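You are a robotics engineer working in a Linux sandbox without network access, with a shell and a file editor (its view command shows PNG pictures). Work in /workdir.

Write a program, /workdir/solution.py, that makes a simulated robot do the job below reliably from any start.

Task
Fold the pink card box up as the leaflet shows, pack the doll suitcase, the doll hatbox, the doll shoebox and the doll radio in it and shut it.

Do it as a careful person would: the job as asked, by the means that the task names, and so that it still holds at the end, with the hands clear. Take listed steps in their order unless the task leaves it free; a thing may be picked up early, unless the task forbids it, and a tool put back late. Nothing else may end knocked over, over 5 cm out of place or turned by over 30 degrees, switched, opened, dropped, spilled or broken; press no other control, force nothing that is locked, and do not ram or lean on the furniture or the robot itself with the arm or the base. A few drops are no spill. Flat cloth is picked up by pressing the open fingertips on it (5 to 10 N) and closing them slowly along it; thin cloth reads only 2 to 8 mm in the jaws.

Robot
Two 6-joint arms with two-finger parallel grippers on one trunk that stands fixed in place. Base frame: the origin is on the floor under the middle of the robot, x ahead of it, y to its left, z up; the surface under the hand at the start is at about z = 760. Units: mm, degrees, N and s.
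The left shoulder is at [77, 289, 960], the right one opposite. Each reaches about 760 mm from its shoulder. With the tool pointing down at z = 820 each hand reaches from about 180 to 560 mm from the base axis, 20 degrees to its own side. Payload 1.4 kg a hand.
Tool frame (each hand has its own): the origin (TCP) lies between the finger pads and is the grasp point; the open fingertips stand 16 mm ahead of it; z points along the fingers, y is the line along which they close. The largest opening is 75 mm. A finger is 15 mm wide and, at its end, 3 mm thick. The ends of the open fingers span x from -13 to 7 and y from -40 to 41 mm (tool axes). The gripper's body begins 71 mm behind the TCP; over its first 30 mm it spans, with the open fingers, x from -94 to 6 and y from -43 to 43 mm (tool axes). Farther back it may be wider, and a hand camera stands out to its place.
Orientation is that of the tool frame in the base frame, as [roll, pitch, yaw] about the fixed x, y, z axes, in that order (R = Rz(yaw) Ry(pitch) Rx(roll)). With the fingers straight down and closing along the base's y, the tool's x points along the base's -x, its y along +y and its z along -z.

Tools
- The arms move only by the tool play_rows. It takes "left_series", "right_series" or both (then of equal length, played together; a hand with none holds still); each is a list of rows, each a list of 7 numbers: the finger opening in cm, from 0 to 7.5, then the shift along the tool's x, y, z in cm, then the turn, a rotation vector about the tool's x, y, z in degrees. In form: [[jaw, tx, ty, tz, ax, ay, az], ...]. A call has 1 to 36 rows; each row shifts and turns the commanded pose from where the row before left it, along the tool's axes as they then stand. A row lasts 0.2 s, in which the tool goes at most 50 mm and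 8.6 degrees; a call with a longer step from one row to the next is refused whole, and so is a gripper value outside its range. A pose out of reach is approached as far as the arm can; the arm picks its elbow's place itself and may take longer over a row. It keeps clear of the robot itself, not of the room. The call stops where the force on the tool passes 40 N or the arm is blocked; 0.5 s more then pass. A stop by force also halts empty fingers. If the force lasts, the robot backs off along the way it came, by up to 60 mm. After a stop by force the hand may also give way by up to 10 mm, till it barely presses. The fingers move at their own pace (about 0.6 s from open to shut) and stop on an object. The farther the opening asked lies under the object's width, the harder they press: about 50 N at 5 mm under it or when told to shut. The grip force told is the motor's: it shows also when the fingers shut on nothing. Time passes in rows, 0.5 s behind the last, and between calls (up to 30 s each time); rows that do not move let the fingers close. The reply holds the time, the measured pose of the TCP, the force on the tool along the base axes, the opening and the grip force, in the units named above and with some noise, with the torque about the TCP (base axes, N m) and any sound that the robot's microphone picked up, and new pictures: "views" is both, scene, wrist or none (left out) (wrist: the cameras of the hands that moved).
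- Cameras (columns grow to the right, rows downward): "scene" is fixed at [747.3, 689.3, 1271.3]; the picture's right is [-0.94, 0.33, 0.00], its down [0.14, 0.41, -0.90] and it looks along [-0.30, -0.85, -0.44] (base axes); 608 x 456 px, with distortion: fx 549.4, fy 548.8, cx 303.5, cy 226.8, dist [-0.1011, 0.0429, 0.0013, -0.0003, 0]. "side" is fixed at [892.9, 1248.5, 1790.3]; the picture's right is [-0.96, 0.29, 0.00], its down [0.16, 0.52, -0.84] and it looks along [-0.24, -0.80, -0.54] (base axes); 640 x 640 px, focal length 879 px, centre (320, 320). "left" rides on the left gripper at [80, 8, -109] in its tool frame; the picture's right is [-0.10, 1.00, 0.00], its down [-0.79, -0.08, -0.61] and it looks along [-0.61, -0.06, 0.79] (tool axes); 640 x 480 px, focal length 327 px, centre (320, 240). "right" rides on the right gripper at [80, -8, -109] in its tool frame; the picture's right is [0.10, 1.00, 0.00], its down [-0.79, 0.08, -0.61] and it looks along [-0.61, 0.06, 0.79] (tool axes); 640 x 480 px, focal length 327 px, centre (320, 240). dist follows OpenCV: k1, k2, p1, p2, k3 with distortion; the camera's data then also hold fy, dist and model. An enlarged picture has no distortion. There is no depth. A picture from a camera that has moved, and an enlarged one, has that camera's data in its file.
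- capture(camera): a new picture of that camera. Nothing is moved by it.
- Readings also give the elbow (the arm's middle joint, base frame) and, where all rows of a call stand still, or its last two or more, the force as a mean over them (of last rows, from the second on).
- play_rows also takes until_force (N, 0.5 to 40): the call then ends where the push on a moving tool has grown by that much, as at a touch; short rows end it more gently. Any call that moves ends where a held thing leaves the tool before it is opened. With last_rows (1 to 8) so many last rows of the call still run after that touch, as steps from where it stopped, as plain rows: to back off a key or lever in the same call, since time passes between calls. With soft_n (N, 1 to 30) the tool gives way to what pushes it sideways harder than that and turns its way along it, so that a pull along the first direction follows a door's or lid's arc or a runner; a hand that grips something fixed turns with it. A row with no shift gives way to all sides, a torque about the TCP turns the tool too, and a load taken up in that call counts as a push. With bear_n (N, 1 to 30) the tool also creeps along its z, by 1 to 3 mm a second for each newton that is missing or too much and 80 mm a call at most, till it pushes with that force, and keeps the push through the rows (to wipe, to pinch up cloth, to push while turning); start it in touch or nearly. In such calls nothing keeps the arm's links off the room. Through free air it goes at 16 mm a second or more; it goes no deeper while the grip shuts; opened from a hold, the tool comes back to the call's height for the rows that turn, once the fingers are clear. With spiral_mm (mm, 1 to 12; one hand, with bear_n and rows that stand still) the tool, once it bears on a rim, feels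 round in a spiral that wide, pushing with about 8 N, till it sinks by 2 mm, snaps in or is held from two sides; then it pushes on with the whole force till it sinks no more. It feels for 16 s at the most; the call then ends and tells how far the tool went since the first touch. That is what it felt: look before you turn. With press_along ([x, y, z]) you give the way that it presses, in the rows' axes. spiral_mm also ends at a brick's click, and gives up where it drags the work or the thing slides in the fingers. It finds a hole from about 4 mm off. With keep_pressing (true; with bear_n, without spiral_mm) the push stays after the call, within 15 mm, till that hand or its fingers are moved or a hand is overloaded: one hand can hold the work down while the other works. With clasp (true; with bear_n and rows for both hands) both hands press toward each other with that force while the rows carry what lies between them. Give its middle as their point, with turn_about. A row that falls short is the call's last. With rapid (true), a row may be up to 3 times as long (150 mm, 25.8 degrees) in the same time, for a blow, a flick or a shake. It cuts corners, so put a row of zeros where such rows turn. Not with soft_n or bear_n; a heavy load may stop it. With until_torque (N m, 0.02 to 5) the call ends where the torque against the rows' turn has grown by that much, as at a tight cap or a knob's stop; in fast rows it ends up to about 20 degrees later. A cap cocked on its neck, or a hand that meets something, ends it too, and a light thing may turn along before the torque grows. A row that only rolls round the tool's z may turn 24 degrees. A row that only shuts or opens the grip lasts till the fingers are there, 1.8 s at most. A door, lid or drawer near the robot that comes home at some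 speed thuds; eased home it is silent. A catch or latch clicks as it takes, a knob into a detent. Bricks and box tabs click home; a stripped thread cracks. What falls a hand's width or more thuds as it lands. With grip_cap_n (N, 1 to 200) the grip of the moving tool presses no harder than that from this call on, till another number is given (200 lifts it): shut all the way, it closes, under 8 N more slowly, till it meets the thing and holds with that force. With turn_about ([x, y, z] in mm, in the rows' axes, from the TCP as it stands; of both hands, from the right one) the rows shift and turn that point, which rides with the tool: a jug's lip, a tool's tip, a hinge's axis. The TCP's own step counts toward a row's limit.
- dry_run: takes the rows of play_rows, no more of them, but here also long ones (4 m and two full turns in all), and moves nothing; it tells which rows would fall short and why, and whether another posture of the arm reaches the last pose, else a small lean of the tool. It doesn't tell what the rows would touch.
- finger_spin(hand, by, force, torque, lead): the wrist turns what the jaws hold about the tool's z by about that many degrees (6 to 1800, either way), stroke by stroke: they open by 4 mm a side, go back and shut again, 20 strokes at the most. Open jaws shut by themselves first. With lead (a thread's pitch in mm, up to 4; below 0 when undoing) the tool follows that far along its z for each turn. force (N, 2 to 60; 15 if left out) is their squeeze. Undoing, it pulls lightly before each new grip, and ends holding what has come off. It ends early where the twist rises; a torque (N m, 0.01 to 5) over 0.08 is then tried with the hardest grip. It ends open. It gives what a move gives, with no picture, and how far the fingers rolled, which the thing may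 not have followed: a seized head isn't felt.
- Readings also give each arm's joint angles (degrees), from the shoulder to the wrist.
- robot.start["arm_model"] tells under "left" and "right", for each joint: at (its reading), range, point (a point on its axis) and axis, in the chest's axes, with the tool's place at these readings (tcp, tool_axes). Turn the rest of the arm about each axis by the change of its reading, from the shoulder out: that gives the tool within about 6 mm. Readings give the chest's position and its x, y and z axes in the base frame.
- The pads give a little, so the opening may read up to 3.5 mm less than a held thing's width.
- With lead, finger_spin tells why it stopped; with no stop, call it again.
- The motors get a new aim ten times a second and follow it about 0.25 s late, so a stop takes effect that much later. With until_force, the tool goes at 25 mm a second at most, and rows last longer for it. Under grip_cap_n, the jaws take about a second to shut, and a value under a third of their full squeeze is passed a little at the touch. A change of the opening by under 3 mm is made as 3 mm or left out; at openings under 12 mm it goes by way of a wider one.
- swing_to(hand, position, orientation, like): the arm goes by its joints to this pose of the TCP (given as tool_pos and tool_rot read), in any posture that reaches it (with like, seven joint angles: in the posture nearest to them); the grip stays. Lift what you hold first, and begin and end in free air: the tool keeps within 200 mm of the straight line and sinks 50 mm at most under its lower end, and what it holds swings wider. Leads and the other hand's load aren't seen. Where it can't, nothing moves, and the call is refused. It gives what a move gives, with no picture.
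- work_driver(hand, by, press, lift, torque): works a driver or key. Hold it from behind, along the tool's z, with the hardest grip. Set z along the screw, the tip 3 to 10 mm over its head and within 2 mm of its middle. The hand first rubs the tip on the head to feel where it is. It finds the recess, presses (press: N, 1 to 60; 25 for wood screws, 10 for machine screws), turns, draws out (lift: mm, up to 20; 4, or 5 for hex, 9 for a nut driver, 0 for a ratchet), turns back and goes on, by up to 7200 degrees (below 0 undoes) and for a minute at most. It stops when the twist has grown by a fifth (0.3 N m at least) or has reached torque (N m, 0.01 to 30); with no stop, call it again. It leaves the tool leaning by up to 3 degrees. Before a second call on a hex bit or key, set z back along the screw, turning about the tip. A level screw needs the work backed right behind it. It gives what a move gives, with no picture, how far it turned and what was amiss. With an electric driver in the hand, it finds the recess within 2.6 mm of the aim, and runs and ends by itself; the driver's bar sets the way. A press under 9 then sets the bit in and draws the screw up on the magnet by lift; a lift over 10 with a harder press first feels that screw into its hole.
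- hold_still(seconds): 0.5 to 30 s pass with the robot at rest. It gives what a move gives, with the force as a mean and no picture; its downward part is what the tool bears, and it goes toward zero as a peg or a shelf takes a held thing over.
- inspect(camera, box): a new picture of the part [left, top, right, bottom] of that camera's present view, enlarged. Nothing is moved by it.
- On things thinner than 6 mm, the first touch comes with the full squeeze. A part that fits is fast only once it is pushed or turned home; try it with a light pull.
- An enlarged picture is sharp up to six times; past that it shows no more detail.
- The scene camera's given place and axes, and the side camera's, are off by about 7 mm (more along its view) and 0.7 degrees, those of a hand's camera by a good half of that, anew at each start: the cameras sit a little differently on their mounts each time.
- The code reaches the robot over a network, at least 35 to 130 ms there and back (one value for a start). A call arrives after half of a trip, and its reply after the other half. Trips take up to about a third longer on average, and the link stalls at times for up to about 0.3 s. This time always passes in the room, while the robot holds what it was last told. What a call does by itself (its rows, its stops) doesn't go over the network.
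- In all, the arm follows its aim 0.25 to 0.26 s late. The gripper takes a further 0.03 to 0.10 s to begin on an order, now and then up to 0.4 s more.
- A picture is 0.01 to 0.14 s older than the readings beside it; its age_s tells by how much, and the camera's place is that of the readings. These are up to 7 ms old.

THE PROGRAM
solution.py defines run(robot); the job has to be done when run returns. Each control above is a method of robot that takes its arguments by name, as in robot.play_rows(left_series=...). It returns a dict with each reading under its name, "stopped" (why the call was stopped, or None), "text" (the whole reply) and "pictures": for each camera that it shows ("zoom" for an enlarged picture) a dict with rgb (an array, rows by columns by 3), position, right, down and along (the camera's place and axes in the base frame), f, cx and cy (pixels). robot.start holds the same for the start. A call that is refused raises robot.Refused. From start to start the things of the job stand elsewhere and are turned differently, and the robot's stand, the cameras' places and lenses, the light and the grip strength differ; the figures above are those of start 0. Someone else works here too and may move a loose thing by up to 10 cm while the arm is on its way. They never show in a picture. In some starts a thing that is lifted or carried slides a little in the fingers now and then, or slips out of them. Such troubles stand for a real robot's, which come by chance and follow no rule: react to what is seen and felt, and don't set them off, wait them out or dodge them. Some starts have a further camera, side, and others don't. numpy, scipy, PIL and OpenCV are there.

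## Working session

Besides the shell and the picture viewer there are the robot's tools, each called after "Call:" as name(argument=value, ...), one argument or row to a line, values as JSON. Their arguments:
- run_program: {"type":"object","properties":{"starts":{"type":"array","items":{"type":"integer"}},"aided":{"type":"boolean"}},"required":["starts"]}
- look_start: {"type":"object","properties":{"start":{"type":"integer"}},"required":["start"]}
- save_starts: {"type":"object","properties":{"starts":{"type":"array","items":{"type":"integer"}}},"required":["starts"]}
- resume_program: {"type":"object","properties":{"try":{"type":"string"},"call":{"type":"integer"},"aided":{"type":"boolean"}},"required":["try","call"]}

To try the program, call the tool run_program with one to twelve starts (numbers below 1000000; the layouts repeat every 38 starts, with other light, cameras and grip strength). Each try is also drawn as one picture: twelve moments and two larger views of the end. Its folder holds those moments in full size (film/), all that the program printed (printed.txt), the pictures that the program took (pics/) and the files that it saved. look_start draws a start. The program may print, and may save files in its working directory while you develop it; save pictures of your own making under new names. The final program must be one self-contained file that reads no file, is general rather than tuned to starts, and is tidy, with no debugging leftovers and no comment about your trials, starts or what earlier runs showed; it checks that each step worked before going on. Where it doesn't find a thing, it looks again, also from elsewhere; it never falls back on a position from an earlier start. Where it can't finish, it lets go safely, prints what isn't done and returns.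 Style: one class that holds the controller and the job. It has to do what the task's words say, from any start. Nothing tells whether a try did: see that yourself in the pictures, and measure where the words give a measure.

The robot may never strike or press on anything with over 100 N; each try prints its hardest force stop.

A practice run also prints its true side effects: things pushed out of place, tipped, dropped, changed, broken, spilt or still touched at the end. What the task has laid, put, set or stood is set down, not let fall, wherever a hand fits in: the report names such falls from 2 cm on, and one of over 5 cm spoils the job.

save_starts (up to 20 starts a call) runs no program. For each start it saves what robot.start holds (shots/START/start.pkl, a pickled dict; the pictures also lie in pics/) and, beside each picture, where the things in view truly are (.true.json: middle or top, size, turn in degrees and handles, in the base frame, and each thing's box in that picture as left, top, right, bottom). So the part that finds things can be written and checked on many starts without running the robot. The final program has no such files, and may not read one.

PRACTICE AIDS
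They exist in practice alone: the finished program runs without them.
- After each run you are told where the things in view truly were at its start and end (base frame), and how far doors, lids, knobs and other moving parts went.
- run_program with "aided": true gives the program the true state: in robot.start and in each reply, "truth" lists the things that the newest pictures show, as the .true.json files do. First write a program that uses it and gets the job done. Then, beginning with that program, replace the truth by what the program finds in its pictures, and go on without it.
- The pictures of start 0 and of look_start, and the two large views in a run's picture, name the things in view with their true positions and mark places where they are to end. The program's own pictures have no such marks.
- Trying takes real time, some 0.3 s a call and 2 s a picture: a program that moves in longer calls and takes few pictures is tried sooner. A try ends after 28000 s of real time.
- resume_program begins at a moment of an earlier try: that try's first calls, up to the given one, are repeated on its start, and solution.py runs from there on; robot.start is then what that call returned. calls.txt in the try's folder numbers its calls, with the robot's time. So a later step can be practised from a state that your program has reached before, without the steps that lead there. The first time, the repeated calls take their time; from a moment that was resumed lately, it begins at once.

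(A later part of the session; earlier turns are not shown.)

```bash
cd /workdir/src && sed -n '431,$p' b_core.py
```

```text
                middle, half = np.float32([(corners.max(0) + corners.min(0)) / 2, np.ptp(corners, axis=0) / 2 + 3])
                beyond = reduce(np.maximum, [abs(columns[i] - middle[i]) - half[i] for i in range(3)]) - radii
                near = beyond < 20
                beyond[near] = panel_gap(frames, name, centres[near]) - np.broadcast_to(radii, near.shape)[near]
                gaps[name] = beyond.min(-1)
        return gaps

    def item_gap(self, name, points):
        """About how far points of the base frame are from an item."""
        pose, size = self.items[name], np.array(ITEMS[name][0])
        x, y, z = np.moveaxis(abs((points - [*pose[:2], TABLE + pose[3] + size[2] / 2]) @ about(Z, pose[2])), -1, 0)
        beside = np.hypot(x, y) - size[0] / 2 if name == 'hatbox' else np.maximum(x - size[0] / 2, y - size[1] / 2)
        return np.maximum(beside, z - size[2] / 2)

    def room_gaps(self, points):
        """Distance of points of the base frame from the things around and the items that are still to be packed."""
        loose = [self.item_gap(name, points).clip(0) for name in self.items if not self.packed(name)]
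        return reduce(np.minimum, loose, self.field[cells(points)])

    def gaps(self, hand, q, opening, frames=None, skip=(), other=None):
        """The arm's least distance from the table, the card, the things around and the other arm."""
        centres, radii = self.arm_balls(hand, q, opening)
        fingers, radii = radii == 0, radii + LOOSE
        gaps = self.card_gaps(centres, radii, frames or panel_frames(self.angles()), skip)
        axes, origin = self.box_frame()
        world = centres @ axes.T + origin
        around = self.field[cells(world)] - radii
        gaps['room'] = around[..., ~fingers if 'low things' in skip else slice(None)].min(-1)
        low = world[..., 2] - radii < TABLE + 60
        for name in self.items.keys() - set(skip):
            gaps[name] = np.full(low.shape, 35.)
            gaps[name][low] = self.item_gap(name, world[low]) - np.broadcast_to(radii, low.shape)[low]
            gaps[name] = gaps[name].min(-1)
        if 'arm' not in skip:
            other = (self.reading(OTHER[hand]), self.jaw[OTHER[hand]]) if other is None else other
            gaps['arm'] = self.apart(hand, q, opening, *other)
        return gaps

    def apart(self, hand, q, opening, other_q, other_opening):
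        """The least distance between the arms."""
        (mine, radii), (theirs, _) = self.arm_balls(hand, q, opening), self.arm_balls(OTHER[hand], other_q, other_opening)
        big = (radii > 0) | (np.arange(len(radii)) % 9 == 0)
        mine, theirs, radii = np.float32(mine[..., big, :]), np.float32(theirs[..., big, :]), np.float32(radii + LOOSE)[big]
        squares = (mine ** 2).sum(-1)[..., None] + (theirs ** 2).sum(-1)[..., None, :] - 2 * mine @ np.swapaxes(theirs, -1, -2)
        return (np.sqrt(np.maximum(squares, 0)) - radii[:, None] - radii).min((-1, -2))

    def beam_gap(self, hand, q):
        """The arm's least distance from the robot's beam."""
        centres, radii = self.arm_balls(hand, q, 0)
        centres = in_room(self.x[None, BOX], centres)[0]
        return (np.linalg.norm(centres - np.clip(centres, *BEAM), axis=-1) - radii).min(-1)

    def clearance(self, hand, q, opening, **options):
        return np.min(list(self.gaps(hand, q, opening, **options).values()), 0)

    def way_between(self, hand, start, end, opening, margin, other, tries):
        """Joint readings of a free way from start to end, through as few stops as can be found."""
        def free(a, b):
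            q = np.linspace(a, b, int(abs(b - a).max() / 2.5) + 2)
            ease = np.minimum(abs(q - start).max(1) / 2 + ends[0], abs(q - end).max(1) / 2 + ends[1])
            return (self.clearance(hand, q, opening, other=other) >= np.minimum(margin, ease)).all()

        ends = self.clearance(hand, np.array([start, end]), opening, other=other) - 1
        if self.apart(hand, end, opening, *other) < 3:
            return None
        if free(start, end):
            return [end]
        trees = [[[start]], [[end]]]
        for count in range(tries):
            tree, facing = trees[count % 2], trees[1 - count % 2]
            branch = tree[self.random.integers(len(tree))]
            stop = branch[-1] + self.random.random() * .5 * (facing[0][0] - branch[-1]) + \
                self.random.random() * (self.random.normal(size=6) * [10, 8, 12, 20, 20, 30] - [0, 15, 0, 0, 0, 0])
            stop = np.clip(stop, LIMITS[:, 0] + 6, LIMITS[:, 1] - 6)
            if inverse(hand, *forward(hand, stop))[1] < 3 or abs(inverse(hand, *forward(hand, stop))[0] - stop).max() > .1 \
                    or not free(branch[-1], stop):
                continue
            tree.append(branch + [stop])
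            for rest in sorted(facing, key=lambda b: len(b) * 30 + abs(b[-1] - stop).max())[:3]:
                if free(stop, rest[-1]):
                    way = tree[-1] + rest[::-1]
                    return (way[::-1] if count % 2 else way)[1:]
        return None

    # ------------------------------------------------------------ moving

    def rows(self, hand, goals, jaws, extra):
        """Rows that lead the joints through these readings, with an allowance for their friction, and each row's goal."""
        rows, numbers, last, (old_place, old_axes) = [], [], self.goal[hand], self.aim[hand]
        for i, (goal, jaw) in enumerate(zip(goals, jaws)):
            order = goal + self.drag[hand] * np.clip((goal - last) / .06, -1, 1) + extra[i]
            place, axes = forward(hand, np.clip(order, *(LIMITS + [1, -1]).T))
            swing = turn_of(old_axes.T @ axes)
            count = int(max(np.linalg.norm(place - old_place) / 48, np.linalg.norm(swing) / 8.4)) + 1
            for j in range(count):
                shift = (old_axes @ turn(swing * j / count)).T @ (place - old_place) / count
                rows.append([float(v) for v in (np.clip(jaw, 0, 75) / 10, *shift / 10, *swing / count)])
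            numbers += [i] * count
            last, old_place, old_axes = goal, place, axes
        return rows, numbers

    def play(self, hand, goals, jaws, extra=0., resumes=3):
        """Moves a hand as far as its rows are in reach. It goes on if card merely slips out between open fingers."""
        jaws, extra = np.broadcast_to(jaws, len(goals)), np.broadcast_to(extra, (len(goals), 6))
        rows, numbers = self.rows(hand, goals, jaws, extra)
        for first in range(0, len(rows), 36):
            part = rows[first:first + 36]
            short = re.search(r'fall short: rows? (\d+).*', self.robot.dry_run(**{hand + '_series': part})['text'])
            part = part[:int(short[1]) - 1] if short else part
            if part and not self.send(hand, part):
                slip = re.search(r'row (\d+).*left the tool', self.reply['stopped'])
                done = slip and numbers[first + min(int(slip[1]), len(part)) - 1]
                if not (slip and resumes and jaws[done] > 3):
                    raise Stopped(f"the {hand} arm was stopped: {self.reply['stopped']}")
                if self.hold and self.hold.hand != hand:
                    self.pin(self.hold, self.hold.press)
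                return self.play(hand, goals[done:], jaws[done:], extra[done:], resumes - 1)
            if short:
                self.stay(hand)
                raise Stopped(f'the {hand} arm would {short[0]}')
        self.goal[hand] = goals[-1]

    def send(self, hand, rows, **options):
        """Plays rows and tells whether they ran to their end."""
        self.reply = self.robot.play_rows(**{hand + '_series': rows}, **options)
        self.clicks += self.reply['text'].count('click')
        for row in np.array(rows):
            place, axes = self.aim[hand]
            self.aim[hand], self.jaw[hand] = (place + 10 * axes @ row[1:4], axes @ turn(row[4:])), 10 * row[0]
        return self.heed_stop()

    def heed_stop(self):
        """After a stop, both hands rest where they have got to. Tells whether the last move ran to its end."""
        for hand in SIDE if self.reply['stopped'] else ():
            self.stay(hand)
            self.aim[hand] = forward(hand, self.reading(hand))
        return not self.reply['stopped']

    def stay(self, hand):
        """Takes the pose that a hand has got to as its goal, with no push, and gives its place."""
        self.goal[hand], self.force[hand] = self.reading(hand), 0 * Z
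        return self.tool(hand)[0]

    def clamp(self, hand, jaw, force=200):
        """Moves the fingers alone, and gives the opening that they come to."""
        for _ in range(3):
            if self.send(hand, [[float(jaw) / 10, 0, 0, 0, 0, 0, 0]] * 2, grip_cap_n=force):
                break
        return self.opening(hand)

    def travel(self, hand, way, jaw):
        """Takes a hand through free air, by way of these joint readings. Its fingers move once they are clear."""
        stops = [self.reading(hand), *way]
        goals = []
        for a, b in zip(stops[:-1], stops[1:]):
            places, axes = forward(hand, np.linspace(a, b, 9))
            length = np.linalg.norm(np.diff(places, axis=0), axis=1).max() * 8
            swing = np.linalg.norm(turn_of(np.swapaxes(axes[:-1], 1, 2) @ axes[1:]), axis=1).max() * 8
            count = int(max(length / 34, swing / 6)) + 2
            share = np.linspace(0, 1, count + 1)[1:, None]
            goals += list(a + (b - a) * (share - .1 * sin(360 * share)))
        clear = np.min([self.clearance(hand, np.array(goals), opening) for opening in np.linspace(jaw, self.jaw[hand], 3)], 0)
        self.play(hand, goals, np.where(np.arange(len(goals)) < np.argmax(clear >= min(clear.max(), 10)), self.jaw[hand], jaw))
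        if shift_by(hand, goals[-1], self.reading(hand) - goals[-1]) > 9:
            self.aim_anew(hand)

    def aim_anew(self, hand):
        """Sends a hand to its goal by its pose, since rows that fall a little short leave its aim off unnoticed."""
        place, axes = forward(hand, self.goal[hand])
        self.trace('RESYNC', hand, self.reading(hand) - self.goal[hand], self.reply[OTHER[hand] + '_contact_force'])
        with suppress(self.robot.Refused):
            self.reply = self.robot.swing_to(hand=hand, position=place.tolist(), like=np.insert(self.goal[hand], 2, 0).tolist(),
                                             orientation=Rotation.from_matrix(axes).as_euler('xyz', degrees=True).tolist())
            self.aim[hand] = place, axes
            self.trace('RESYNC', self.reply['stopped'], self.reading(hand) - self.goal[hand], self.reply[OTHER[hand] + '_contact_force'])
            self.heed_stop()

    def push(self, hand, q, force, tip=(0, 0, 15)):
        """What to add to joint readings so that a point of the tool pushes with a force (box frame)."""
        place, axes = forward(hand, q)
        lever = jacobian(hand, q, (place + axes @ np.array(tip, float))[..., None, :])
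        return np.degrees(apply(lever, np.asarray(force, float) @ self.arm_frame(hand)[0]) / STIFFNESS)

    def follow(self, hand, places, axes=None, jaws=None, forces=0., tip=(0, 0, 15), step=4):
        """Leads the tool through poses of the box frame, while a point of it pushes with these forces."""
        places = np.reshape(places, (-1, 3))
        last = (*self.tool(hand, self.goal[hand]), self.jaw[hand], self.force[hand])
        keys = zip(places, np.broadcast_to(last[1] if axes is None else axes, (len(places), 3, 3)),
                   np.broadcast_to(last[2] if jaws is None else jaws, len(places)), np.broadcast_to(forces, places.shape))
        path = []
        for key in keys:
            swing = turn_of(key[1] @ last[1].T)
            length = max(np.linalg.norm(key[0] - last[0]), 1.5 * np.linalg.norm(swing), abs(key[2] - last[2]) / 2)
            for u in np.linspace(0, 1, int(max(length / step, np.linalg.norm(key[3] - last[3]) / 4)) + 2)[1:]:
                path.append([turn(u * swing) @ last[1] if i == 1 else last[i] + u * (key[i] - last[i]) for i in range(4)])
            last = key
        places, axes, jaws, forces = map(np.array, zip(*path))
        goals = self.joints(hand, places, axes)[0]
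        extra = self.push(hand, goals, forces, tip)
        self.play(hand, goals, jaws, extra * GIVE / np.maximum(shift_by(hand, goals, extra), GIVE)[:, None])
        self.force[hand] = forces[-1]

    def leans(self, most=60, count=6000):
        """Random tool axes that lean from straight down by no more than so much."""
        lean, bearing = most * np.sqrt(self.random.random(count)), self.random.uniform(0, 360, count)
        return turn(np.c_[cos(bearing), sin(bearing), 0 * lean] * lean[:, None]) @ \
            about(Z, self.random.uniform(0, 360, count)) @ DOWN

    # ------------------------------------------------------------ looking around

    def lookouts(self, hand, low, high, steep, count=60000):
        """Random joint readings with the fingers between two corners (box frame) and the camera looking down at
        least so steeply; and the camera's axes and place at each."""
        axes = self.leans(70, count)
        places = self.random.uniform(low, high, (count, 3))
        q, room = self.joints(hand, places, axes)
        eyes, axes = places + axes @ MOUNT[hand][1], axes @ MOUNT[hand][0]
        good = (room > 7) & (axes[:, 2, 2] < -sin(steep)) & (q[:, 1] > -40)
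        return q[good], axes[good], eyes[good]

    @staticmethod
    def in_sight(axes, eyes, points):
        """For each of a hand camera's poses, which points lie in the part of its picture that the hand leaves free."""
        x, y, z = np.moveaxis((points - eyes[:, None]) @ axes, -1, 0)
        return (abs(x) < .9 * z) & (y > -.68 * z) & (y < .12 * z)

    def outlooks(self, count):
        """Takes each hand to places high above the table, and then out of the fixed cameras' way. Names the camera
        that is ready each time."""
        ground = np.array([(x, y, z) for x in range(-450, 451, 50) for y in range(-300, 451, 50) for z in (0, 150)], float)
        worth = np.exp(-(ground[:, :2] ** 2).sum(1) / 450 ** 2) * (in_room(self.x[None, BOX], ground)[0, :, 0] > 150)
        for hand in ('right', 'left'):
            self.bring({OTHER[hand]: (PARK, 75)})
            q, axes, eyes = (part[:800] for part in self.lookouts(hand, (-450, -450, 335), (450, 450, 390), 45))
            sight = self.in_sight(axes, eyes, ground) * (self.clearance(hand, q, 75) > 12)[:, None]
            fresh = np.minimum(.2 + 2 * self.in_sight(axes, eyes, card_points(self.shape())).mean(1), 1)
            for _ in range(count):
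                best = (sight @ worth * fresh * np.exp(-np.linalg.norm(q - self.reading(hand), axis=1) / 250)).argmax()
                worth *= 1 - .25 * sight[best]
                fresh *= 1 - np.exp(-((eyes - eyes[best]) ** 2).sum(1) / 90 ** 2)
                self.bring({hand: (q[best], 75)})
                yield hand
        self.bring({'left': (PARK, 75)})
        yield from self.fixed

    def survey(self, count):
        return [self.shoot(name) for name in self.outlooks(count)]

    def tiles(self, name):
        """Enlarged pictures of what a camera sees of the table around the box."""
        view = self.view(self.shoot(name))
        size, near = np.array(view.free.shape[::-1]) // (3 if name in SIDE else 4), np.linalg.norm(GROUND[..., :2] - self.x[:2], axis=-1) < 400
        near &= (lookup(view, view.free, GROUND) > .99) & (GROUND[..., 0] > BEAM[1, 0])
        corners, counts = np.unique(project(view.picture, (GROUND[near] - view.eye) @ view.axes) // size * size, axis=0, return_counts=True)
        return (self.shoot(name, [*corner, *corner + size]) for corner in corners[counts > 150])

    def calibrate(self, hand, count=4):
        """Looks at the blank from several sides and from near by, so that the estimate learns the arm's errors."""
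        q, axes, eyes = self.lookouts(hand, (-170, -140, 70), (170, 140, 150), 35)
        q = q[self.in_sight(axes, eyes, card_points(self.shape())[::5]).mean(1) > .45][:200]
        q = q[self.clearance(hand, q, 75) > 30]
        apart = np.full(len(q), 1e3) - np.linalg.norm(q - self.reading(hand), axis=1)
        for _ in range(min(count, len(q))):
            best = apart.argmax()
            apart = np.minimum(apart, np.linalg.norm((q - q[best]) * [2, 1.5, 1, 1, 1.5, .6], axis=1))
            self.bring({hand: (q[best], 75)}, margin=25)
            self.trace('calibrated', hand, round(self.study(self.shoot(hand), 2)))

    def look_around(self):
        """Finds the blank, the items and what stands around them, and learns the errors of arms and cameras."""
        first = [self.develop(name, picture) for name, picture in self.reply['pictures'].items()]
        self.fixed = {picture['name']: picture for picture in first if picture['name'] in FIXED}
        self.x[BOX] = self.find_box(first)[0][0]
        for hand in SIDE:
            self.travel(hand, [np.r_[self.reading(hand)[0], PARK[1:]]], 75)
        for count in (7, 9):
            pictures = self.survey(count)
            poses, area = self.find_box(pictures)
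            if area < 1e5:
                continue
            for hand in SIDE:
                self.study_fingers(hand, pictures)
            if self.settle(poses, pictures) and self.find_items(ITEMS, pictures):
                break
        else:
            raise GivenUp("the blank or an item isn't to be seen")
        self.home = np.mean([pose[:2] for pose in self.items.values()], 0)
        self.map_room(pictures, self.find_wires(tile for name in self.outlooks(3) for tile in self.tiles(name)))
        for hand in SIDE:
            self.calibrate(hand)
            self.bring({hand: (PARK, 75)})

    def card_shown(self, picture):
        marks = self.edge_marks(picture, self.x, 10, self.arm_mask(picture, self.x))
        return len(marks['sought']) if marks else 0

    def close_up(self, name):
        """An enlarged picture of the box from a fixed camera."""
        picture = self.fixed[name]
        axes, eye = self.camera(picture, self.x)
        pixels, size = project(picture, (card_points(self.shape()) - eye) @ axes), np.array(picture['rgb'].shape[1::-1])
        half = np.minimum(max((np.ptp(pixels, axis=0) / 2 + 35) / [4, 3]) * np.array([4, 3]), size / 2)
        middle = np.clip((pixels.min(0) + pixels.max(0)) / 2, half, size - half)
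        return self.shoot(name, [*middle - half, *middle + half])

    def edge_view(self, picture):
        """A view with the card's edges, and the pixels that show neither card nor an item."""
        view = self.view(picture)
        distance = np.percentile(np.linalg.norm(card_points(self.shape()) - self.camera(picture, self.x)[1], axis=1), 15)
        slack = round(np.clip((HSL if picture['name'] in SIDE else FSL) * picture['f'] / distance, 1, 12))
        card = card_colour(view.image)
        for name, pose in self.items.items():
            view.free &= card | (grown(silhouette(view, item_points(name, pose), np.zeros(48)), 3) == 0)
        return varied(weighed(view, 2 * card - 1, self.box_frame()[1], 4), edges=card_edges(view.image, slack), slack=slack,
                      bare=view.free * (1 - grown(card, 3 * slack, -2 * slack)))

    def locate(self, views, panels):
        """Takes the pose near the old one at which the views bear out some panels best, and tells how well they do."""
        angles = self.angles()
        poses = np.array([self.x[BOX], climb(lambda pose: self.card_cover(views, pose, angles), self.x[BOX], [16, 16, 8], 3)[1]])
        for spread in (4, 2):
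            poses = np.r_[poses, poses.repeat(6 * spread, 0) + self.random.normal(size=(12 * spread, 3)) * [spread, spread, spread / 3]]
            scores, counts = support(views, poses, np.tile(angles, (len(poses), 1)), panels)
            best = (scores + (8 + .03 * counts[0]) * (np.arange(len(poses)) == 0)).argmax()
            poses = poses[[0, scores.argmax()]]
        if best:
            self.shift_box(poses[1])
            self.doubt(BOX, [4, 4, 1.5])
        return scores[best] / (counts[best] + 20)

    def scan(self, views, names, inertia):
        """Takes the angles of some creases that the views bear out best, if that is by more than the inertia.
        Tells by how much they beat quite different ones."""
        creases, unexplained = [NUMBER[name] for name in names], []
        panels, (least, most), old = CARRIED[:, creases].any(1), SWINGS[creases].T, self.angles()
        most = np.where([name in self.bent for name in names], most, 30)
        for view in views:
            _, at, _, _, seen = edge_pixels(view.picture, *self.camera(view.picture, self.x), self.shape(), EDGES, view.free)
            taken, at = np.zeros(view.free.shape), at[seen & ~panels[EDGES[:, 0].astype(int)]].astype(int)
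            taken[at[:, 1], at[:, 0]] = 1
            unexplained.append(varied(view, free=view.free & (grown(taken, view.slack + 2) == 0)))
        tried, scores = np.zeros((0, len(NAMES))), np.zeros(0)
        for spread in (0, 7, 3) if len(names) > 1 else (0,):
            if spread:
                angles = tried[np.argsort(-scores)[:20]].repeat(15, 0)
                angles[:, creases] = np.clip(angles[:, creases] + self.random.normal(0, spread, (300, len(names))), least, most)
            else:
                shares = np.array(list(product(np.linspace(0, 1, (60, 24, 10)[len(names) - 1]), repeat=len(names))))
                angles = np.tile(old, (len(shares) + 1, 1))
                angles[1:, creases] = least + shares * (most - least)
            tried = np.r_[tried, angles]
            scores = np.r_[scores, support(unexplained, np.tile(self.x[BOX], (len(angles), 1)), angles, panels)[0]]
        best = (scores + inertia * np.exp(-((tried - old) ** 2).sum(1) / 12 ** 2) + (np.arange(len(tried)) == 0)).argmax()
        if best:
            self.forget(CREASES[creases], 4)
        self.x[CREASES] = tried[best]
        return scores[best] - scores[abs(tried - tried[best]).max(1) > 20].max(initial=-99)

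    def update(self, pictures, names, others):
        """Fits the box's pose and the named creases to pictures, and other creases that clearly differ. Tells how
        well the pictures bear out the whole, and which of the named creases they leave in doubt."""
        views, creases = [self.edge_view(picture) for picture in pictures], [NUMBER[name] for name in names]
        self.doubt(BOX, [1, 1, .4])
        self.doubt(CREASES[[NUMBER[name] for name in others]], 1)
        self.forget(CREASES[creases], 4)
        self.locate(views, ~CARRIED[:, creases].any(1))
        if len(names) > 1:
            self.scan(views, names, WEAK)
        margins = self.margins = {name: self.scan(views, [name], WEAK if {*names} & {*carriers(name)} else STRONG) for name in NAMES if name in (*names, *others)}
        quality = self.quality = self.locate(views, CARRIED[:, 0] | True)
        for picture in pictures:
            self.study(picture)
        return quality, [name for name, k in zip(names, CREASES[creases]) if margins[name] < 5 or self.P[k, k] > 2 ** 2]

    def idle_hands(self):
        """The hands that press on nothing."""
        return [hand for hand in SIDE if np.linalg.norm(self.force[hand]) < 3]

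    def snapshots(self):
        """Pictures from the fixed cameras and the idle hands."""
        return [self.close_up(name) for name in self.fixed] + [self.shoot(hand) for hand in self.idle_hands()]

    def vantage(self, names, pictures):
        """A picture from a new place, where a free hand sees best how some creases stand."""
        panels = CARRIED[:, [NUMBER[name] for name in names]].any(1)
        rows, best = EDGES[panels[EDGES[:, 0].astype(int)]], (0,)
        points = card_points(self.shape())[panels[CARD[:, 0].astype(int)]]
        points = points[::len(points) // 8 + 1]
        for picture in {picture['name']: picture for picture in pictures if picture['name'] in SIDE}.values():
            hand, other = picture['name'], OTHER[picture['name']]
            q, axes, eyes = self.lookouts(hand, points.mean(0) + [-200, -200, 90], points.mean(0) + [200, 200, 220], 30)
            centres, radii = self.arm_balls(other, self.reading(other), self.opening(other))
            rays = unit(points - eyes[:, None])[:, :, None]
            hidden = (np.linalg.norm(np.cross(centres[radii > 0] - eyes[:, None, None], rays), axis=-1) < radii[radii > 0] + 10).any(-1)
            merit = (self.in_sight(axes, eyes, points) & ~hidden).mean(1) ** 2 * np.exp(-np.linalg.norm(q - self.reading(hand), axis=1) / 200)
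            for old in pictures:
                merit *= 1 - np.exp(-((eyes - self.camera(old, self.x)[1]) ** 2).sum(1) / 80 ** 2)
            keep = np.argsort(-merit)[:100]
            keep = keep[self.clearance(hand, q[keep], self.jaw[hand]) > 25]
            (_, at, _, across, seen), (_, moved, *_) = (
                edge_pixels(picture, axes[keep], eyes[keep], self.shape(**{name: self.angle(name) + step for name in names}), rows,
                            np.ones(picture['rgb'].shape[:2], bool)) for step in (0, 1))
            merit = merit[keep] * (seen * np.minimum(abs(((moved - at) * across).sum(-1)), 1.2)).sum(1)
            if merit.max(initial=0) > best[0]:
                best = merit.max(), hand, q[keep[merit.argmax()]]
        if not best[0]:
            self.unpin()
            return self.survey(1) if len(self.idle_hands()) == 2 else []
        self.bring({best[1]: (best[2], self.jaw[best[1]])})
        return [self.shoot(best[1])]

    def guess_lid(self, pictures):
        """Takes the lid to stand as the card's outline in pictures suggests."""
        views, flap = [self.edge_view(picture) for picture in pictures], self.angle('flap') if self.angle('flap') < 75 else 55
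        states = [self.angles(back=back, lid=lid, flap=88 if lid > 75 else flap)
                  for back, lid in ((0, 0), (30, 2), (45, 20), (50, 42), (68, 55), (88, 62), (88, 78), (88, 93))]
        self.x[CREASES] = max(states, key=lambda angles: climb(lambda pose: self.card_cover(views, pose, angles), self.x[BOX], [6, 6, 3], 0)[0])

    def look(self, **expected):
        """Brings the estimate up to date, after a step that should have left some creases at these angles. Where
        the pictures leave a doubt, more are taken from elsewhere."""
        self.x[CREASES] = self.angles(**expected)
        fast = ('front', 'top', 'inner', 'earL', 'earR', 'sideL', 'sideR') * (self.clicks > 1)
        fast += ('rearL', 'rearR', 'wingL', 'wingR', 'flap') * any(map(self.packed, self.items))
        names, others = [name for name in expected if name not in fast], [name for name in NAMES[1:] if name not in fast]
        pictures, before, quality = self.snapshots(), self.supposing(), 1
        for count, least in enumerate((.2, .1, 0, 0)):
            self.x, self.P, self.items = before.x.copy(), before.P.copy(), dict(before.items)
            if count > 1 and quality < 0:
                self.shift_box(max(self.find_box(pictures)[0], key=lambda pose: cos(pose[2] - self.x[2])))
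                self.forget(BOX, [6, 6, 2])
            if 'lid' in names:
                self.guess_lid(pictures)
            quality, doubtful = self.update(pictures, names, others)
            if quality > least and (not doubtful or count > 1):
                return
            if quality > least:
                pictures += self.vantage(doubtful, pictures)
            elif count < 3:
                self.unpin()
                pictures += self.survey(1 + count)
        raise Trouble("the box isn't to be made out")
```

```bash
cd /workdir/src && sed -n 1,340p c_job.py
```

```text
    # ------------------------------------------------------------ choosing poses

    def options(self, hand, move, count):
        """The best of a move's variants that this hand can do: their numbers, joint readings and merits."""
        move.axes = np.broadcast_to(move.axes, move.places.shape + (3,))
        q, room = self.joints(hand, move.places, move.axes)
        room = room.min(1)
        merit, reached = move.merit + .3 * np.minimum(room, 18), np.nonzero(room > 5)[0]
        for failed in self.failed[hand]:
            merit -= 7 * np.exp(-((q[:, 1] - failed) ** 2).sum(1) / 40 ** 2)
        for k, load in getattr(move, 'loads', {}).items():
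            extra = self.push(hand, q[reached, k], load)
            give = shift_by(hand, q[reached, k], extra) / GIVE
            merit[reached] -= 12 * np.maximum(give - .8, 0)
            room[reached] *= (give < 1.3) & (joint_room(q[reached, k] + extra) > 2)
        order, slacks = np.argsort(self.random.normal(size=len(room)) * (1 + count / 50) - merit), np.full(len(room), 8.)
        order, found = order[room[order] > 5], np.zeros(0, int)
        for first in range(0, min(len(order), 1500), 4 * count):
            keep = order[first:first + 4 * count]
            for k, (jaw, shape) in enumerate(zip(move.jaws, move.shapes)):
                if len(keep):
                    gaps = self.gaps(hand, q[keep, k], jaw, shape, skip=('arm', *move.skip))
                    slack = np.min([gap for name, gap in gaps.items() if name not in move.touch], 0)
                    slacks[keep] = np.minimum(slacks[keep], slack)
                    keep = keep[(slack > 1.5) & (np.min(list(gaps.values()), 0) > -3)]
            for k, load in getattr(move, 'loads', {}).items():
                keep = keep[self.beam_gap(hand, q[keep, k] + self.push(hand, q[keep, k], load)) > 4]
            found = np.r_[found, keep]
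            if len(found) >= count:
                break
        merit += .5 * (slacks - 8)
        found = found[np.argsort(-merit[found])][:count]
        return found, q[found], merit[found]

    def pins(self, region):
        """A move in which the shut fingers come down between two corners, on flat card or on the front wall's top."""
        axes = self.leans(50, 9000 if region == RIM else 2500)
        spots = np.c_[self.random.uniform(*region, (len(axes), 2)), np.full(len(axes), 51. if region == RIM else 3.)]
        tips = foremost(axes, -Z) + np.outer(-2 * np.sign(axes[:, 2, 1]), Y)
        under = [name for name in NAMES if panel_gap(self.shape(), name, spots).min() < 8 and (region == RIM or abs(self.angle(name)) < 20)]
        merit = -.1 * acos(-axes[:, 2, 2]) - .02 * np.linalg.norm(spots[:, :2] - np.mean(region, 0), axis=1)
        return SimpleNamespace(places=(spots - apply(axes, tips))[:, None] + [30 * Z, 0 * Z], axes=axes[:, None].repeat(2, 1),
                               merit=merit, jaws=[0, 0], touch=('table', *under), skip=(), spot=spots, tip=tips)

    def holds(self, move):
        """Ways to hold the box down in a move's region, while it goes through its shapes."""
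        held = move.shapes[:getattr(move, 'release', None)]
        shapes = [self.shape(), *held[::-max(1, len(held) // 5)]]
        keys, ways = np.minimum(range(len(shapes)), 1), [self.pins(move.region)]
        if self.hold and np.array_equal(np.clip(self.hold.spot[:2], *move.region), self.hold.spot[:2]):
            ways.insert(0, varied(self.hold, merit=np.array([6.]), places=self.hold.places[None], axes=self.hold.axes[None], kept=True))
        return [varied(way, places=way.places[:, keys], axes=way.axes[:, keys], shapes=shapes, jaws=0 * keys, loads={1: move.press})
                for way in ways]

    def card_clear(self, poses, move):
        """For each pose of the box, whether the card that a move raises stays clear of the things around."""
        points, now = np.array([card_points(shape) for shape in move.shapes[::-2]]), card_points(self.shape())
        points = points[points[..., 2] > now[:, 2] + 12][::3]
        return (self.field[cells(in_room(poses, points))] > 0).all(1)

    def choose(self, moves, busy=None):
        """The best hand and variant among some moves, its joint readings, and the other hand's hold if one is needed.
        A busy hand stays where it is."""
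        @lru_cache(None)
        def helps(hand, k):
            ways = [way for way in self.holds(moves[k]) if getattr(way, 'hand', hand) == hand]
            return [(way, *self.options(hand, way, 200 // len(ways))) for way in ways]

        @lru_cache(None)
        def sequels(hand, k):
            return self.options(hand, moves[k].sequel, 60)[1]

        choices, best = [], (-np.inf,)
        for k, move in enumerate(moves):
            for hand in sorted(set(getattr(move, 'hands', SIDE)) - {busy}) * int(self.card_clear(self.x[None, BOX], move)[0]):
                choices += [(merit, hand, k, number, q) for number, q, merit in zip(*self.options(hand, move, 24))]
        for merit, hand, k, number, q in sorted(choices, key=lambda choice: -choice[0]):
            move, other = moves[k], OTHER[hand]
            if not hasattr(move, 'region'):
                if not busy or self.apart(hand, q, max(move.jaws), self.reading(busy), 0).min() > 5:
                    return hand, variant(move, number), q, None
                continue
            if hasattr(move, 'sequel') and (self.apart(hand, q[-3:-1, None, None], 74, sequels(other, k), 0).min((0, 2)) > 8).sum() < 4:
                continue
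            for way, held, held_q, held_merit in helps(other, k):
                both = merit + held_merit + 4
                if hasattr(move, 'out'):
                    both -= .1 * abs(np.cross(np.reshape(way.spot, (-1, 3))[held] - move.places[number, 1], move.out)[:, 2])
                both = self.side_by_side(hand, move, q, held_q, both, best[0] + 1)
                if both.max(initial=-np.inf) > best[0]:
                    hold = self.hold if hasattr(way, 'kept') else varied(variant(way, held[both.argmax()]), hand=other)
                    best = both.max(), hand, variant(move, number), q, hold
        if len(best) == 1:
            raise OutOfReach('no pose of the arms reaches the place')
        return best[1:]

    def side_by_side(self, hand, move, q, held_q, merit, least):
        """The merits of holds during a move, lowered where the arms come close; holds under the least are ruled out.
        The robot also keeps apart the poses that the arms are sent to in order to push."""
        held_q = np.concatenate([held_q[:, :2], held_q[:, 1:2] + self.push(OTHER[hand], held_q[:, 1:2], move.press)], 1)
        last = getattr(move, 'release', len(q)) - 1
        poses = [(k, q[k], 0) for k in (0, *range(last, 0, -2))] + \
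                [(k, q[k] + self.push(hand, q[k], load), 5) for k, load in getattr(move, 'loads', {}).items()]
        lowered = merit.copy()
        for k, pose, ease in poses:
            rest = lowered > least
            if rest.any():
                apart = (self.apart(hand, pose, move.jaws[k], held_q[rest][:, [1, 2] if k else [0, 0]], 0) + [ease, 5]).min(1)
                lowered[rest] = np.where(apart > 5, np.minimum(lowered[rest], merit[rest] - 4 + .2 * apart), -np.inf)
        return np.where(lowered > least, lowered, -np.inf)

    def arrange(self, moves, busy=None):
        """Chooses a hand and a variant among some moves, holds the box with the other hand if the move asks for
        that, and brings the hand to the move's first pose."""
        hand, move, q, hold = self.choose(moves, busy)
        self.failed[hand].append(q[1])
        self.bent.update(self.unsure)
        ends = {hand: (q[0], move.jaws[0])}
        if hold is None or hold is not self.hold:
            self.unpin()
            if hold:
                ends[hold.hand] = self.joints(hold.hand, hold.places[0], hold.axes[0])[0], 0
                self.failed[hold.hand].append(ends[hold.hand][0])
            elif not busy and self.apart(hand, q, 75, self.reading(OTHER[hand]), 75).min() < 25:
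                ends[OTHER[hand]] = PARK, self.jaw[OTHER[hand]]
        self.bring(ends)
        if not busy:
            self.confirm(*self.unsure)
        if hold:
            self.pin(hold, move.press)
        return hand, move

    def confirm(self, *names):
        """Makes sure that the box and these of its creases are still as they were when a move was planned."""
        pose, angles = self.x[BOX], self.angles()
        quality, _ = self.update(self.snapshots(), [], names)
        if quality < 0 or (abs(self.x[BOX] - pose) > [9, 9, 4]).any() or abs(self.angles() - angles).max() > 12:
            raise Moved("the box isn't as it was")

    def bring(self, ends, margin=10):
        """Takes the hands to their joint readings and openings, one after the other, parking one if it is in the way."""
        orders = [[(hand, *ends[hand]) for hand in order] for order in permutations(ends)]
        parked = {hand: (hand, PARK, self.jaw[hand]) for hand in ends}
        orders += [[parked[order[-1][0]], *order] for order in orders] + \
                  [[parked[step[0]] for step in order] + order for order in orders if len(order) > 1]
        for tries, order in product((0, 60, 400), orders):
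            state, ways = {hand: (self.reading(hand), self.opening(hand)) for hand in SIDE}, []
            for hand, end, jaw in order:
                ways.append(self.way_between(hand, state[hand][0], end, max(jaw, state[hand][1]), margin, state[OTHER[hand]], tries))
                state[hand] = end, jaw
                if ways[-1] is None:
                    break
            else:
                for (hand, _, jaw), way in zip(order, ways):
                    self.travel(hand, way, jaw)
                return
        raise Trouble('the arms find no free way')

    def pin(self, hold, press):
        """Presses the box on the table with a force."""
        hand, place, tip = hold.hand, hold.places[1], hold.tip
        if not self.hold:
            place = place + self.lead(hand, [place + 9 * Z], [0 * Z], tip) * [1, 1, .5]
            self.follow(hand, [place - Z] * 3, forces=[-2 * Z, press * Z * .6, press], tip=tip, step=6)
        if np.linalg.norm(self.force[hand] - press) > 1:
            self.follow(hand, self.tool(hand, self.goal[hand])[0], forces=press, tip=tip)
        self.hold, hold.press = hold, press
        if self.point(hand, tip)[2] < hold.spot[2] - 14 + .7 * press[2]:
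            raise Trouble('the fingers slipped off the wall')

    def unpin(self):
        hold, self.hold = self.hold, None
        if hold:
            place = self.tool(hold.hand, self.goal[hold.hand])[0]
            self.follow(hold.hand, [place, place + 33 * Z], tip=hold.tip, step=9)

    # ------------------------------------------------------------ folding

    def upright(self, across, lean, pitch=35, count=1500):
        """Tool axes whose fingers close along a level direction and lean toward it, and the finger on that side."""
        side = self.random.choice([-1., 1.], count)
        y = np.outer(side, across)
        pitches = self.random.uniform(-pitch, pitch, count)
        axes = about(np.cross(Z, across), self.random.uniform(*lean, count)) @ about(across, pitches) @ \
            np.stack([np.cross(y, -Z), y, 0 * y - Z], -1)
        return axes, side, -.1 * abs(pitches)

    def edge_stroke(self, name, top, press=0, back=30):
        """A move in which the outer finger's pad leads a panel's free edge from the table up and over. Then it goes back
        beyond the upright; from 27 mm on, the inner finger draws the panel with it."""
        (_, point, axis, *_), (length, along, region) = PANELS[name], STROKES[name]
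        out, angles = np.cross(Z, axis), np.r_[0, 0, np.linspace(np.clip(self.angle(name), 8, 60), 78, 6), 90, 103, 120, 135, 150, 176]
        angles = np.r_[angles[angles < top - 4], top]
        axes, side, merit = self.upright(out, (4, 8))
        jaws = np.interp(angles, [45, 90], [60, 30])
        tips = foremost(axes, -Z)[:, None] + np.multiply.outer(np.outer(side, jaws / 2), Y)
        shift = self.random.uniform(*along, len(axes))
        radial, normal = (np.outer(f(angles), out) + np.outer(g(angles), Z) for f, g in ((cos, sin), (sin, lambda a: -cos(a))))
        path = point + 1.5 * normal + radial * np.where(angles < 82, length, length - 11)[:, None] \
            - np.outer(np.where(angles < 82, np.minimum(length * sin(angles), 7 + angles / 10), 0), Z + .1 * out)
        path[:2] += [5 * out + 30 * Z, 5 * out]
        return SimpleNamespace(places=path + np.outer(shift, abs(axis))[:, None] - apply(axes[:, None], tips), axes=axes[:, None],
                               jaws=jaws, tips=tips, shapes=[self.shape()] * 2 + [self.shape(**{name: a}) for a in angles[2:]],
                               merit=merit - .03 * abs(shift - np.mean(along)), touch=('table', PANELS[name][0], 'base'),
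                               skip=[other for other in NAMES if name in carriers(other)], angles=angles[2:], out=out, length=length,
                               name=name, region=region, press=TORQUE / length * out - 24 * Z, squash=press, back=back,
                               loads={1: -2.1 * TORQUE / length * out, 4: -2 * TORQUE / length * out, -1: -.8 * press * Z})

    def lift_edge(self, hand, move):
        """Lifts a panel that lies flat by the friction of a fingertip on its edge."""
        out, tip, length, angle, force = move.out, move.tips[0], move.length, 0, np.linalg.norm(move.loads[1])
        self.follow(hand, move.places[1] - [0 * Z, Z], move.axes[1], forces=[0 * Z, -2.5 * Z], tip=tip, step=5)
        self.follow(hand, self.stay(hand), forces=-force * out - 2 * Z, tip=tip)
        start, hinge = self.stay(hand), self.point(hand, tip) - length * out
        for goal in range(12, 80, 9):
            ahead, along, normal = about(np.cross(out, Z), np.array([goal, angle + 4, angle + 94])) @ out
            self.follow(hand, start + length * (ahead - out), forces=TORQUE / length * min(angle / 14 + .5, 1) * normal - force * along, tip=tip, step=2)
            spoke = self.point(hand, tip) - hinge
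            angle = atan2(spoke[2], spoke @ out)
            if angle > 34 or spoke @ along < length - 12:
                break
        self.follow(hand, [self.stay(hand) + 6 * Z, move.places[0] + 20 * Z + 4 * out], move.axes[1], tip=tip, step=6)

    def squash(self, hand, move):
        """Presses a panel that leans inward as far down as it goes, by force and not by way."""
        tip, axes = move.tips[-1], move.axes[-1]
        for share in (.3, .5, .75, 1, 1, 1):
            spoke = self.point(hand, tip) - PANELS[move.name][1]
            angle = 90 + atan2(-spoke @ move.out, spoke[2])
            spot = self.point(hand, tip) + (move.length - 14 - np.hypot(spoke @ move.out, spoke[2])) * (cos(angle) * move.out + sin(angle) * Z)
            slant = min(angle + 20, 170)
            self.follow(hand, spot - axes @ tip, axes, forces=max(share * move.squash, 8) * (cos(slant) * Z - sin(slant) * move.out), tip=tip)
            if angle > 168:
                break

    def fold_flat(self, moves, _):
        """Pushes a panel that is ajar up and over, and lets it come back."""
        hand, move = self.arrange(moves)
        force, tip = TORQUE / move.length, move.tips[6]
        self.follow(hand, move.places[1] - [0 * Z, Z], move.axes[1], forces=[0 * Z, -Z], tip=tip, step=6)
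        inward = force * np.interp(move.angles, [15, 45, 80, 135], [2.1, 1.8, 1.1, 1])
        upward = force * np.interp(move.angles, [0, 15, 40, 90, 135], [0, .45, .4, 0, -1.3])
        forces, rest = np.outer(upward, Z) - np.outer(inward, move.out), self.angle(move.name)
        if rest > 30:
            forces *= np.clip((move.angles - rest) / (.6 * rest + 30), .1, 1)[:, None]
        if move.squash:
            self.follow(hand, move.places[2:11], jaws=move.jaws[2:11], forces=forces[:9], tip=tip, step=3)
            with suppress(Stopped):
                self.squash(hand, move)
        else:
            self.follow(hand, move.places[2:6], jaws=move.jaws[2:6], forces=forces[:4], tip=tip, step=3)
            self.lead(hand, move.places[6:], .7 * forces[4:], tip, move.jaws[6:])
        clear = move.places[8] + move.back * move.out
        self.follow(hand, [*move.places[:7:-1], clear, clear + 30 * Z], move.axes[1], tip=tip, step=7)
        self.look(**{move.name: 90 if move.squash else 55})

    def lead(self, hand, places, forces, tip, jaws=None, offset=0, along_force=False):
        """Leads the tool through places against a load that is only roughly known. Gives the offset that it took."""
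        axes = self.tool(hand, self.goal[hand])[1]
        for k, (place, force) in enumerate(zip(places, forces)):
            for _ in range(3):
                self.follow(hand, place + offset, jaws=None if jaws is None else jaws[k], forces=force, tip=tip, step=3)
                miss = place + axes @ tip - self.point(hand, tip)
                if along_force:
                    miss = unit(force) * (miss @ unit(force))
                self.trace('miss', miss)
                offset = offset + .8 * np.clip(miss, -10, 10)
                if np.linalg.norm(miss) < (3 if k == len(places) - 1 else 8):
                    break
        return offset

    def grip(self, name, shapes, slant=55, opening=36, pivot=False, count=2500, **more):
        """A move in which the fingers come over a wall's edge, take it by its faces and go with it through these shapes.
        With pivot, the wall may do some of its turning between the pads."""
        (ends, inward), k, side = GRIPS[name], NUMBER[name], self.random.choice([-1., 1.], count)
        slants, share = self.random.uniform(-slant, slant, count), self.random.random(count)
        y, z = np.outer(side, Z), apply(about(Z, slants), inward)
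        axes, shapes = np.stack([np.cross(y, z), y, z], -1), [self.shape()] * 2 + shapes
        turns, shifts = np.array([s[0][k] for s in shapes]), np.array([s[1][k] for s in shapes])
        places = (ends[0] + np.outer(share, np.subtract(ends[1], ends[0])))[:, None] - np.eye(len(shapes))[0, :, None] * 45 * z[:, None]
        slip = pivot * self.random.random(count)
        swings = turn(np.multiply.outer(-slip, turn_of(turns @ turns[0].T))) @ turns if pivot else turns
        return SimpleNamespace(places=apply(turns, places) + shifts, axes=swings @ axes[:, None], shapes=shapes,
                               jaws=[opening] * 2 + [3] * (len(shapes) - 2), merit=-.06 * abs(slants) - 2 * abs(share - .5) - 3 * slip,
                               touch=(), skip=(name, 'top', 'inner', 'earL', 'earR') if name == 'front' else (name,), **more)

    def take(self, hand, move, force=200):
        self.follow(hand, move.places[1], move.axes[1], step=7)
        return self.clamp(hand, 0, force)

    def let_go(self, hand, opening=36, way=45):
        place, axes = self.tool(hand, self.goal[hand])
        self.clamp(hand, opening)
        self.follow(hand, place - way * axes[:, 2], step=8)

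    def ajar_moves(self, name, tries):
        """Moves that bend a crease of flat card: the rest of the blank is tipped up by a wall that stands while
        the panel is held down, or a fingertip lifts the panel's edge."""
        (region, walls), top, moves = TIPPING[name], min(46 + 6 * tries, 64), []
        shapes = [self.shape(name, **{name: a}) for a in np.linspace(0, top, 5)[1:]]
        for move in [self.grip(wall, shapes, 45) for wall in walls if self.angle(wall) > 70]:
            lever = np.linalg.norm(move.places[:, 3] - move.places[:, 2], axis=1) / np.radians(top / 4)
            moves.append(varied(move, name=name, region=region, press=-22 * Z, action=self.tip, lever=lever,
                                merit=move.merit - .15 * np.maximum(min(100, lever.max()) - lever, 0)))
        if name in STROKES and (name.startswith('side') or tries > 1):
            move = self.edge_stroke(name, 45)
            push = -min(3 + .4 * tries, 4) * TORQUE / move.length * move.out
            moves.append(varied(move, action=self.lift_edge, merit=move.merit - 12, loads={1: push, -1: push}, press=move.press - 3 * Z))
        return moves

    def tip(self, hand, move):
        self.take(hand, move)
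        self.follow(hand, move.places[2:], move.axes[2:], forces=(.5 + TORQUE / move.lever) * unit(np.diff(move.places[1:], axis=0)), step=6)
        self.follow(hand, move.places[-2:0:-1], move.axes[-2:0:-1], step=8)
        self.let_go(hand)
        self.unpin()

    def set_ajar(self, moves, _):
        """Bends a panel's crease so far that it stays off the table."""
        hand, move = self.arrange(moves)
        move.action(hand, move)
        self.look(**{move.name: 10})

    def touching(self, name, spots, shapes, axes, side=0):
        """Where a fingertip is when its finger just touches a panel's outer face, over these spots of the panel and
        in these shapes, and the points of the panel that it touches. Side names the finger, or is 0 for both."""
        balls, k = hand_balls(0), NUMBER[name]
        finger = balls[(balls[:, 3] == 0) & (balls[:, 2] > -46), :3] - TIP
        mine = np.outer(np.broadcast_to(side, len(axes)), finger[:, 1]) >= 0
        axes, tips, contacts = np.broadcast_to(axes, (len(axes), len(shapes), 3, 3)), [], []
        for i, ((x, y, gap), (turns, shifts)) in enumerate(zip(spots, shapes)):
            flat = finger @ np.swapaxes(axes[:, i], 1, 2) @ turns[k] + [x, y, 0]
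            first = np.where((outside(name, flat) < 0) & mine, flat[..., 2], -99).argmax(1)
            contacts.append(flat[np.arange(len(flat)), first])
            tips.append(turns[k] @ [x, y, 0] + shifts[k] - np.outer(contacts[-1][:, 2] + gap, turns[k][:, 2]))
        return np.stack(tips, 1), np.stack(contacts, 1)

    def ear_move(self, name):
        """A move that swings an ear in and pinches it on its side. Unless the other ear props the side, it is
```

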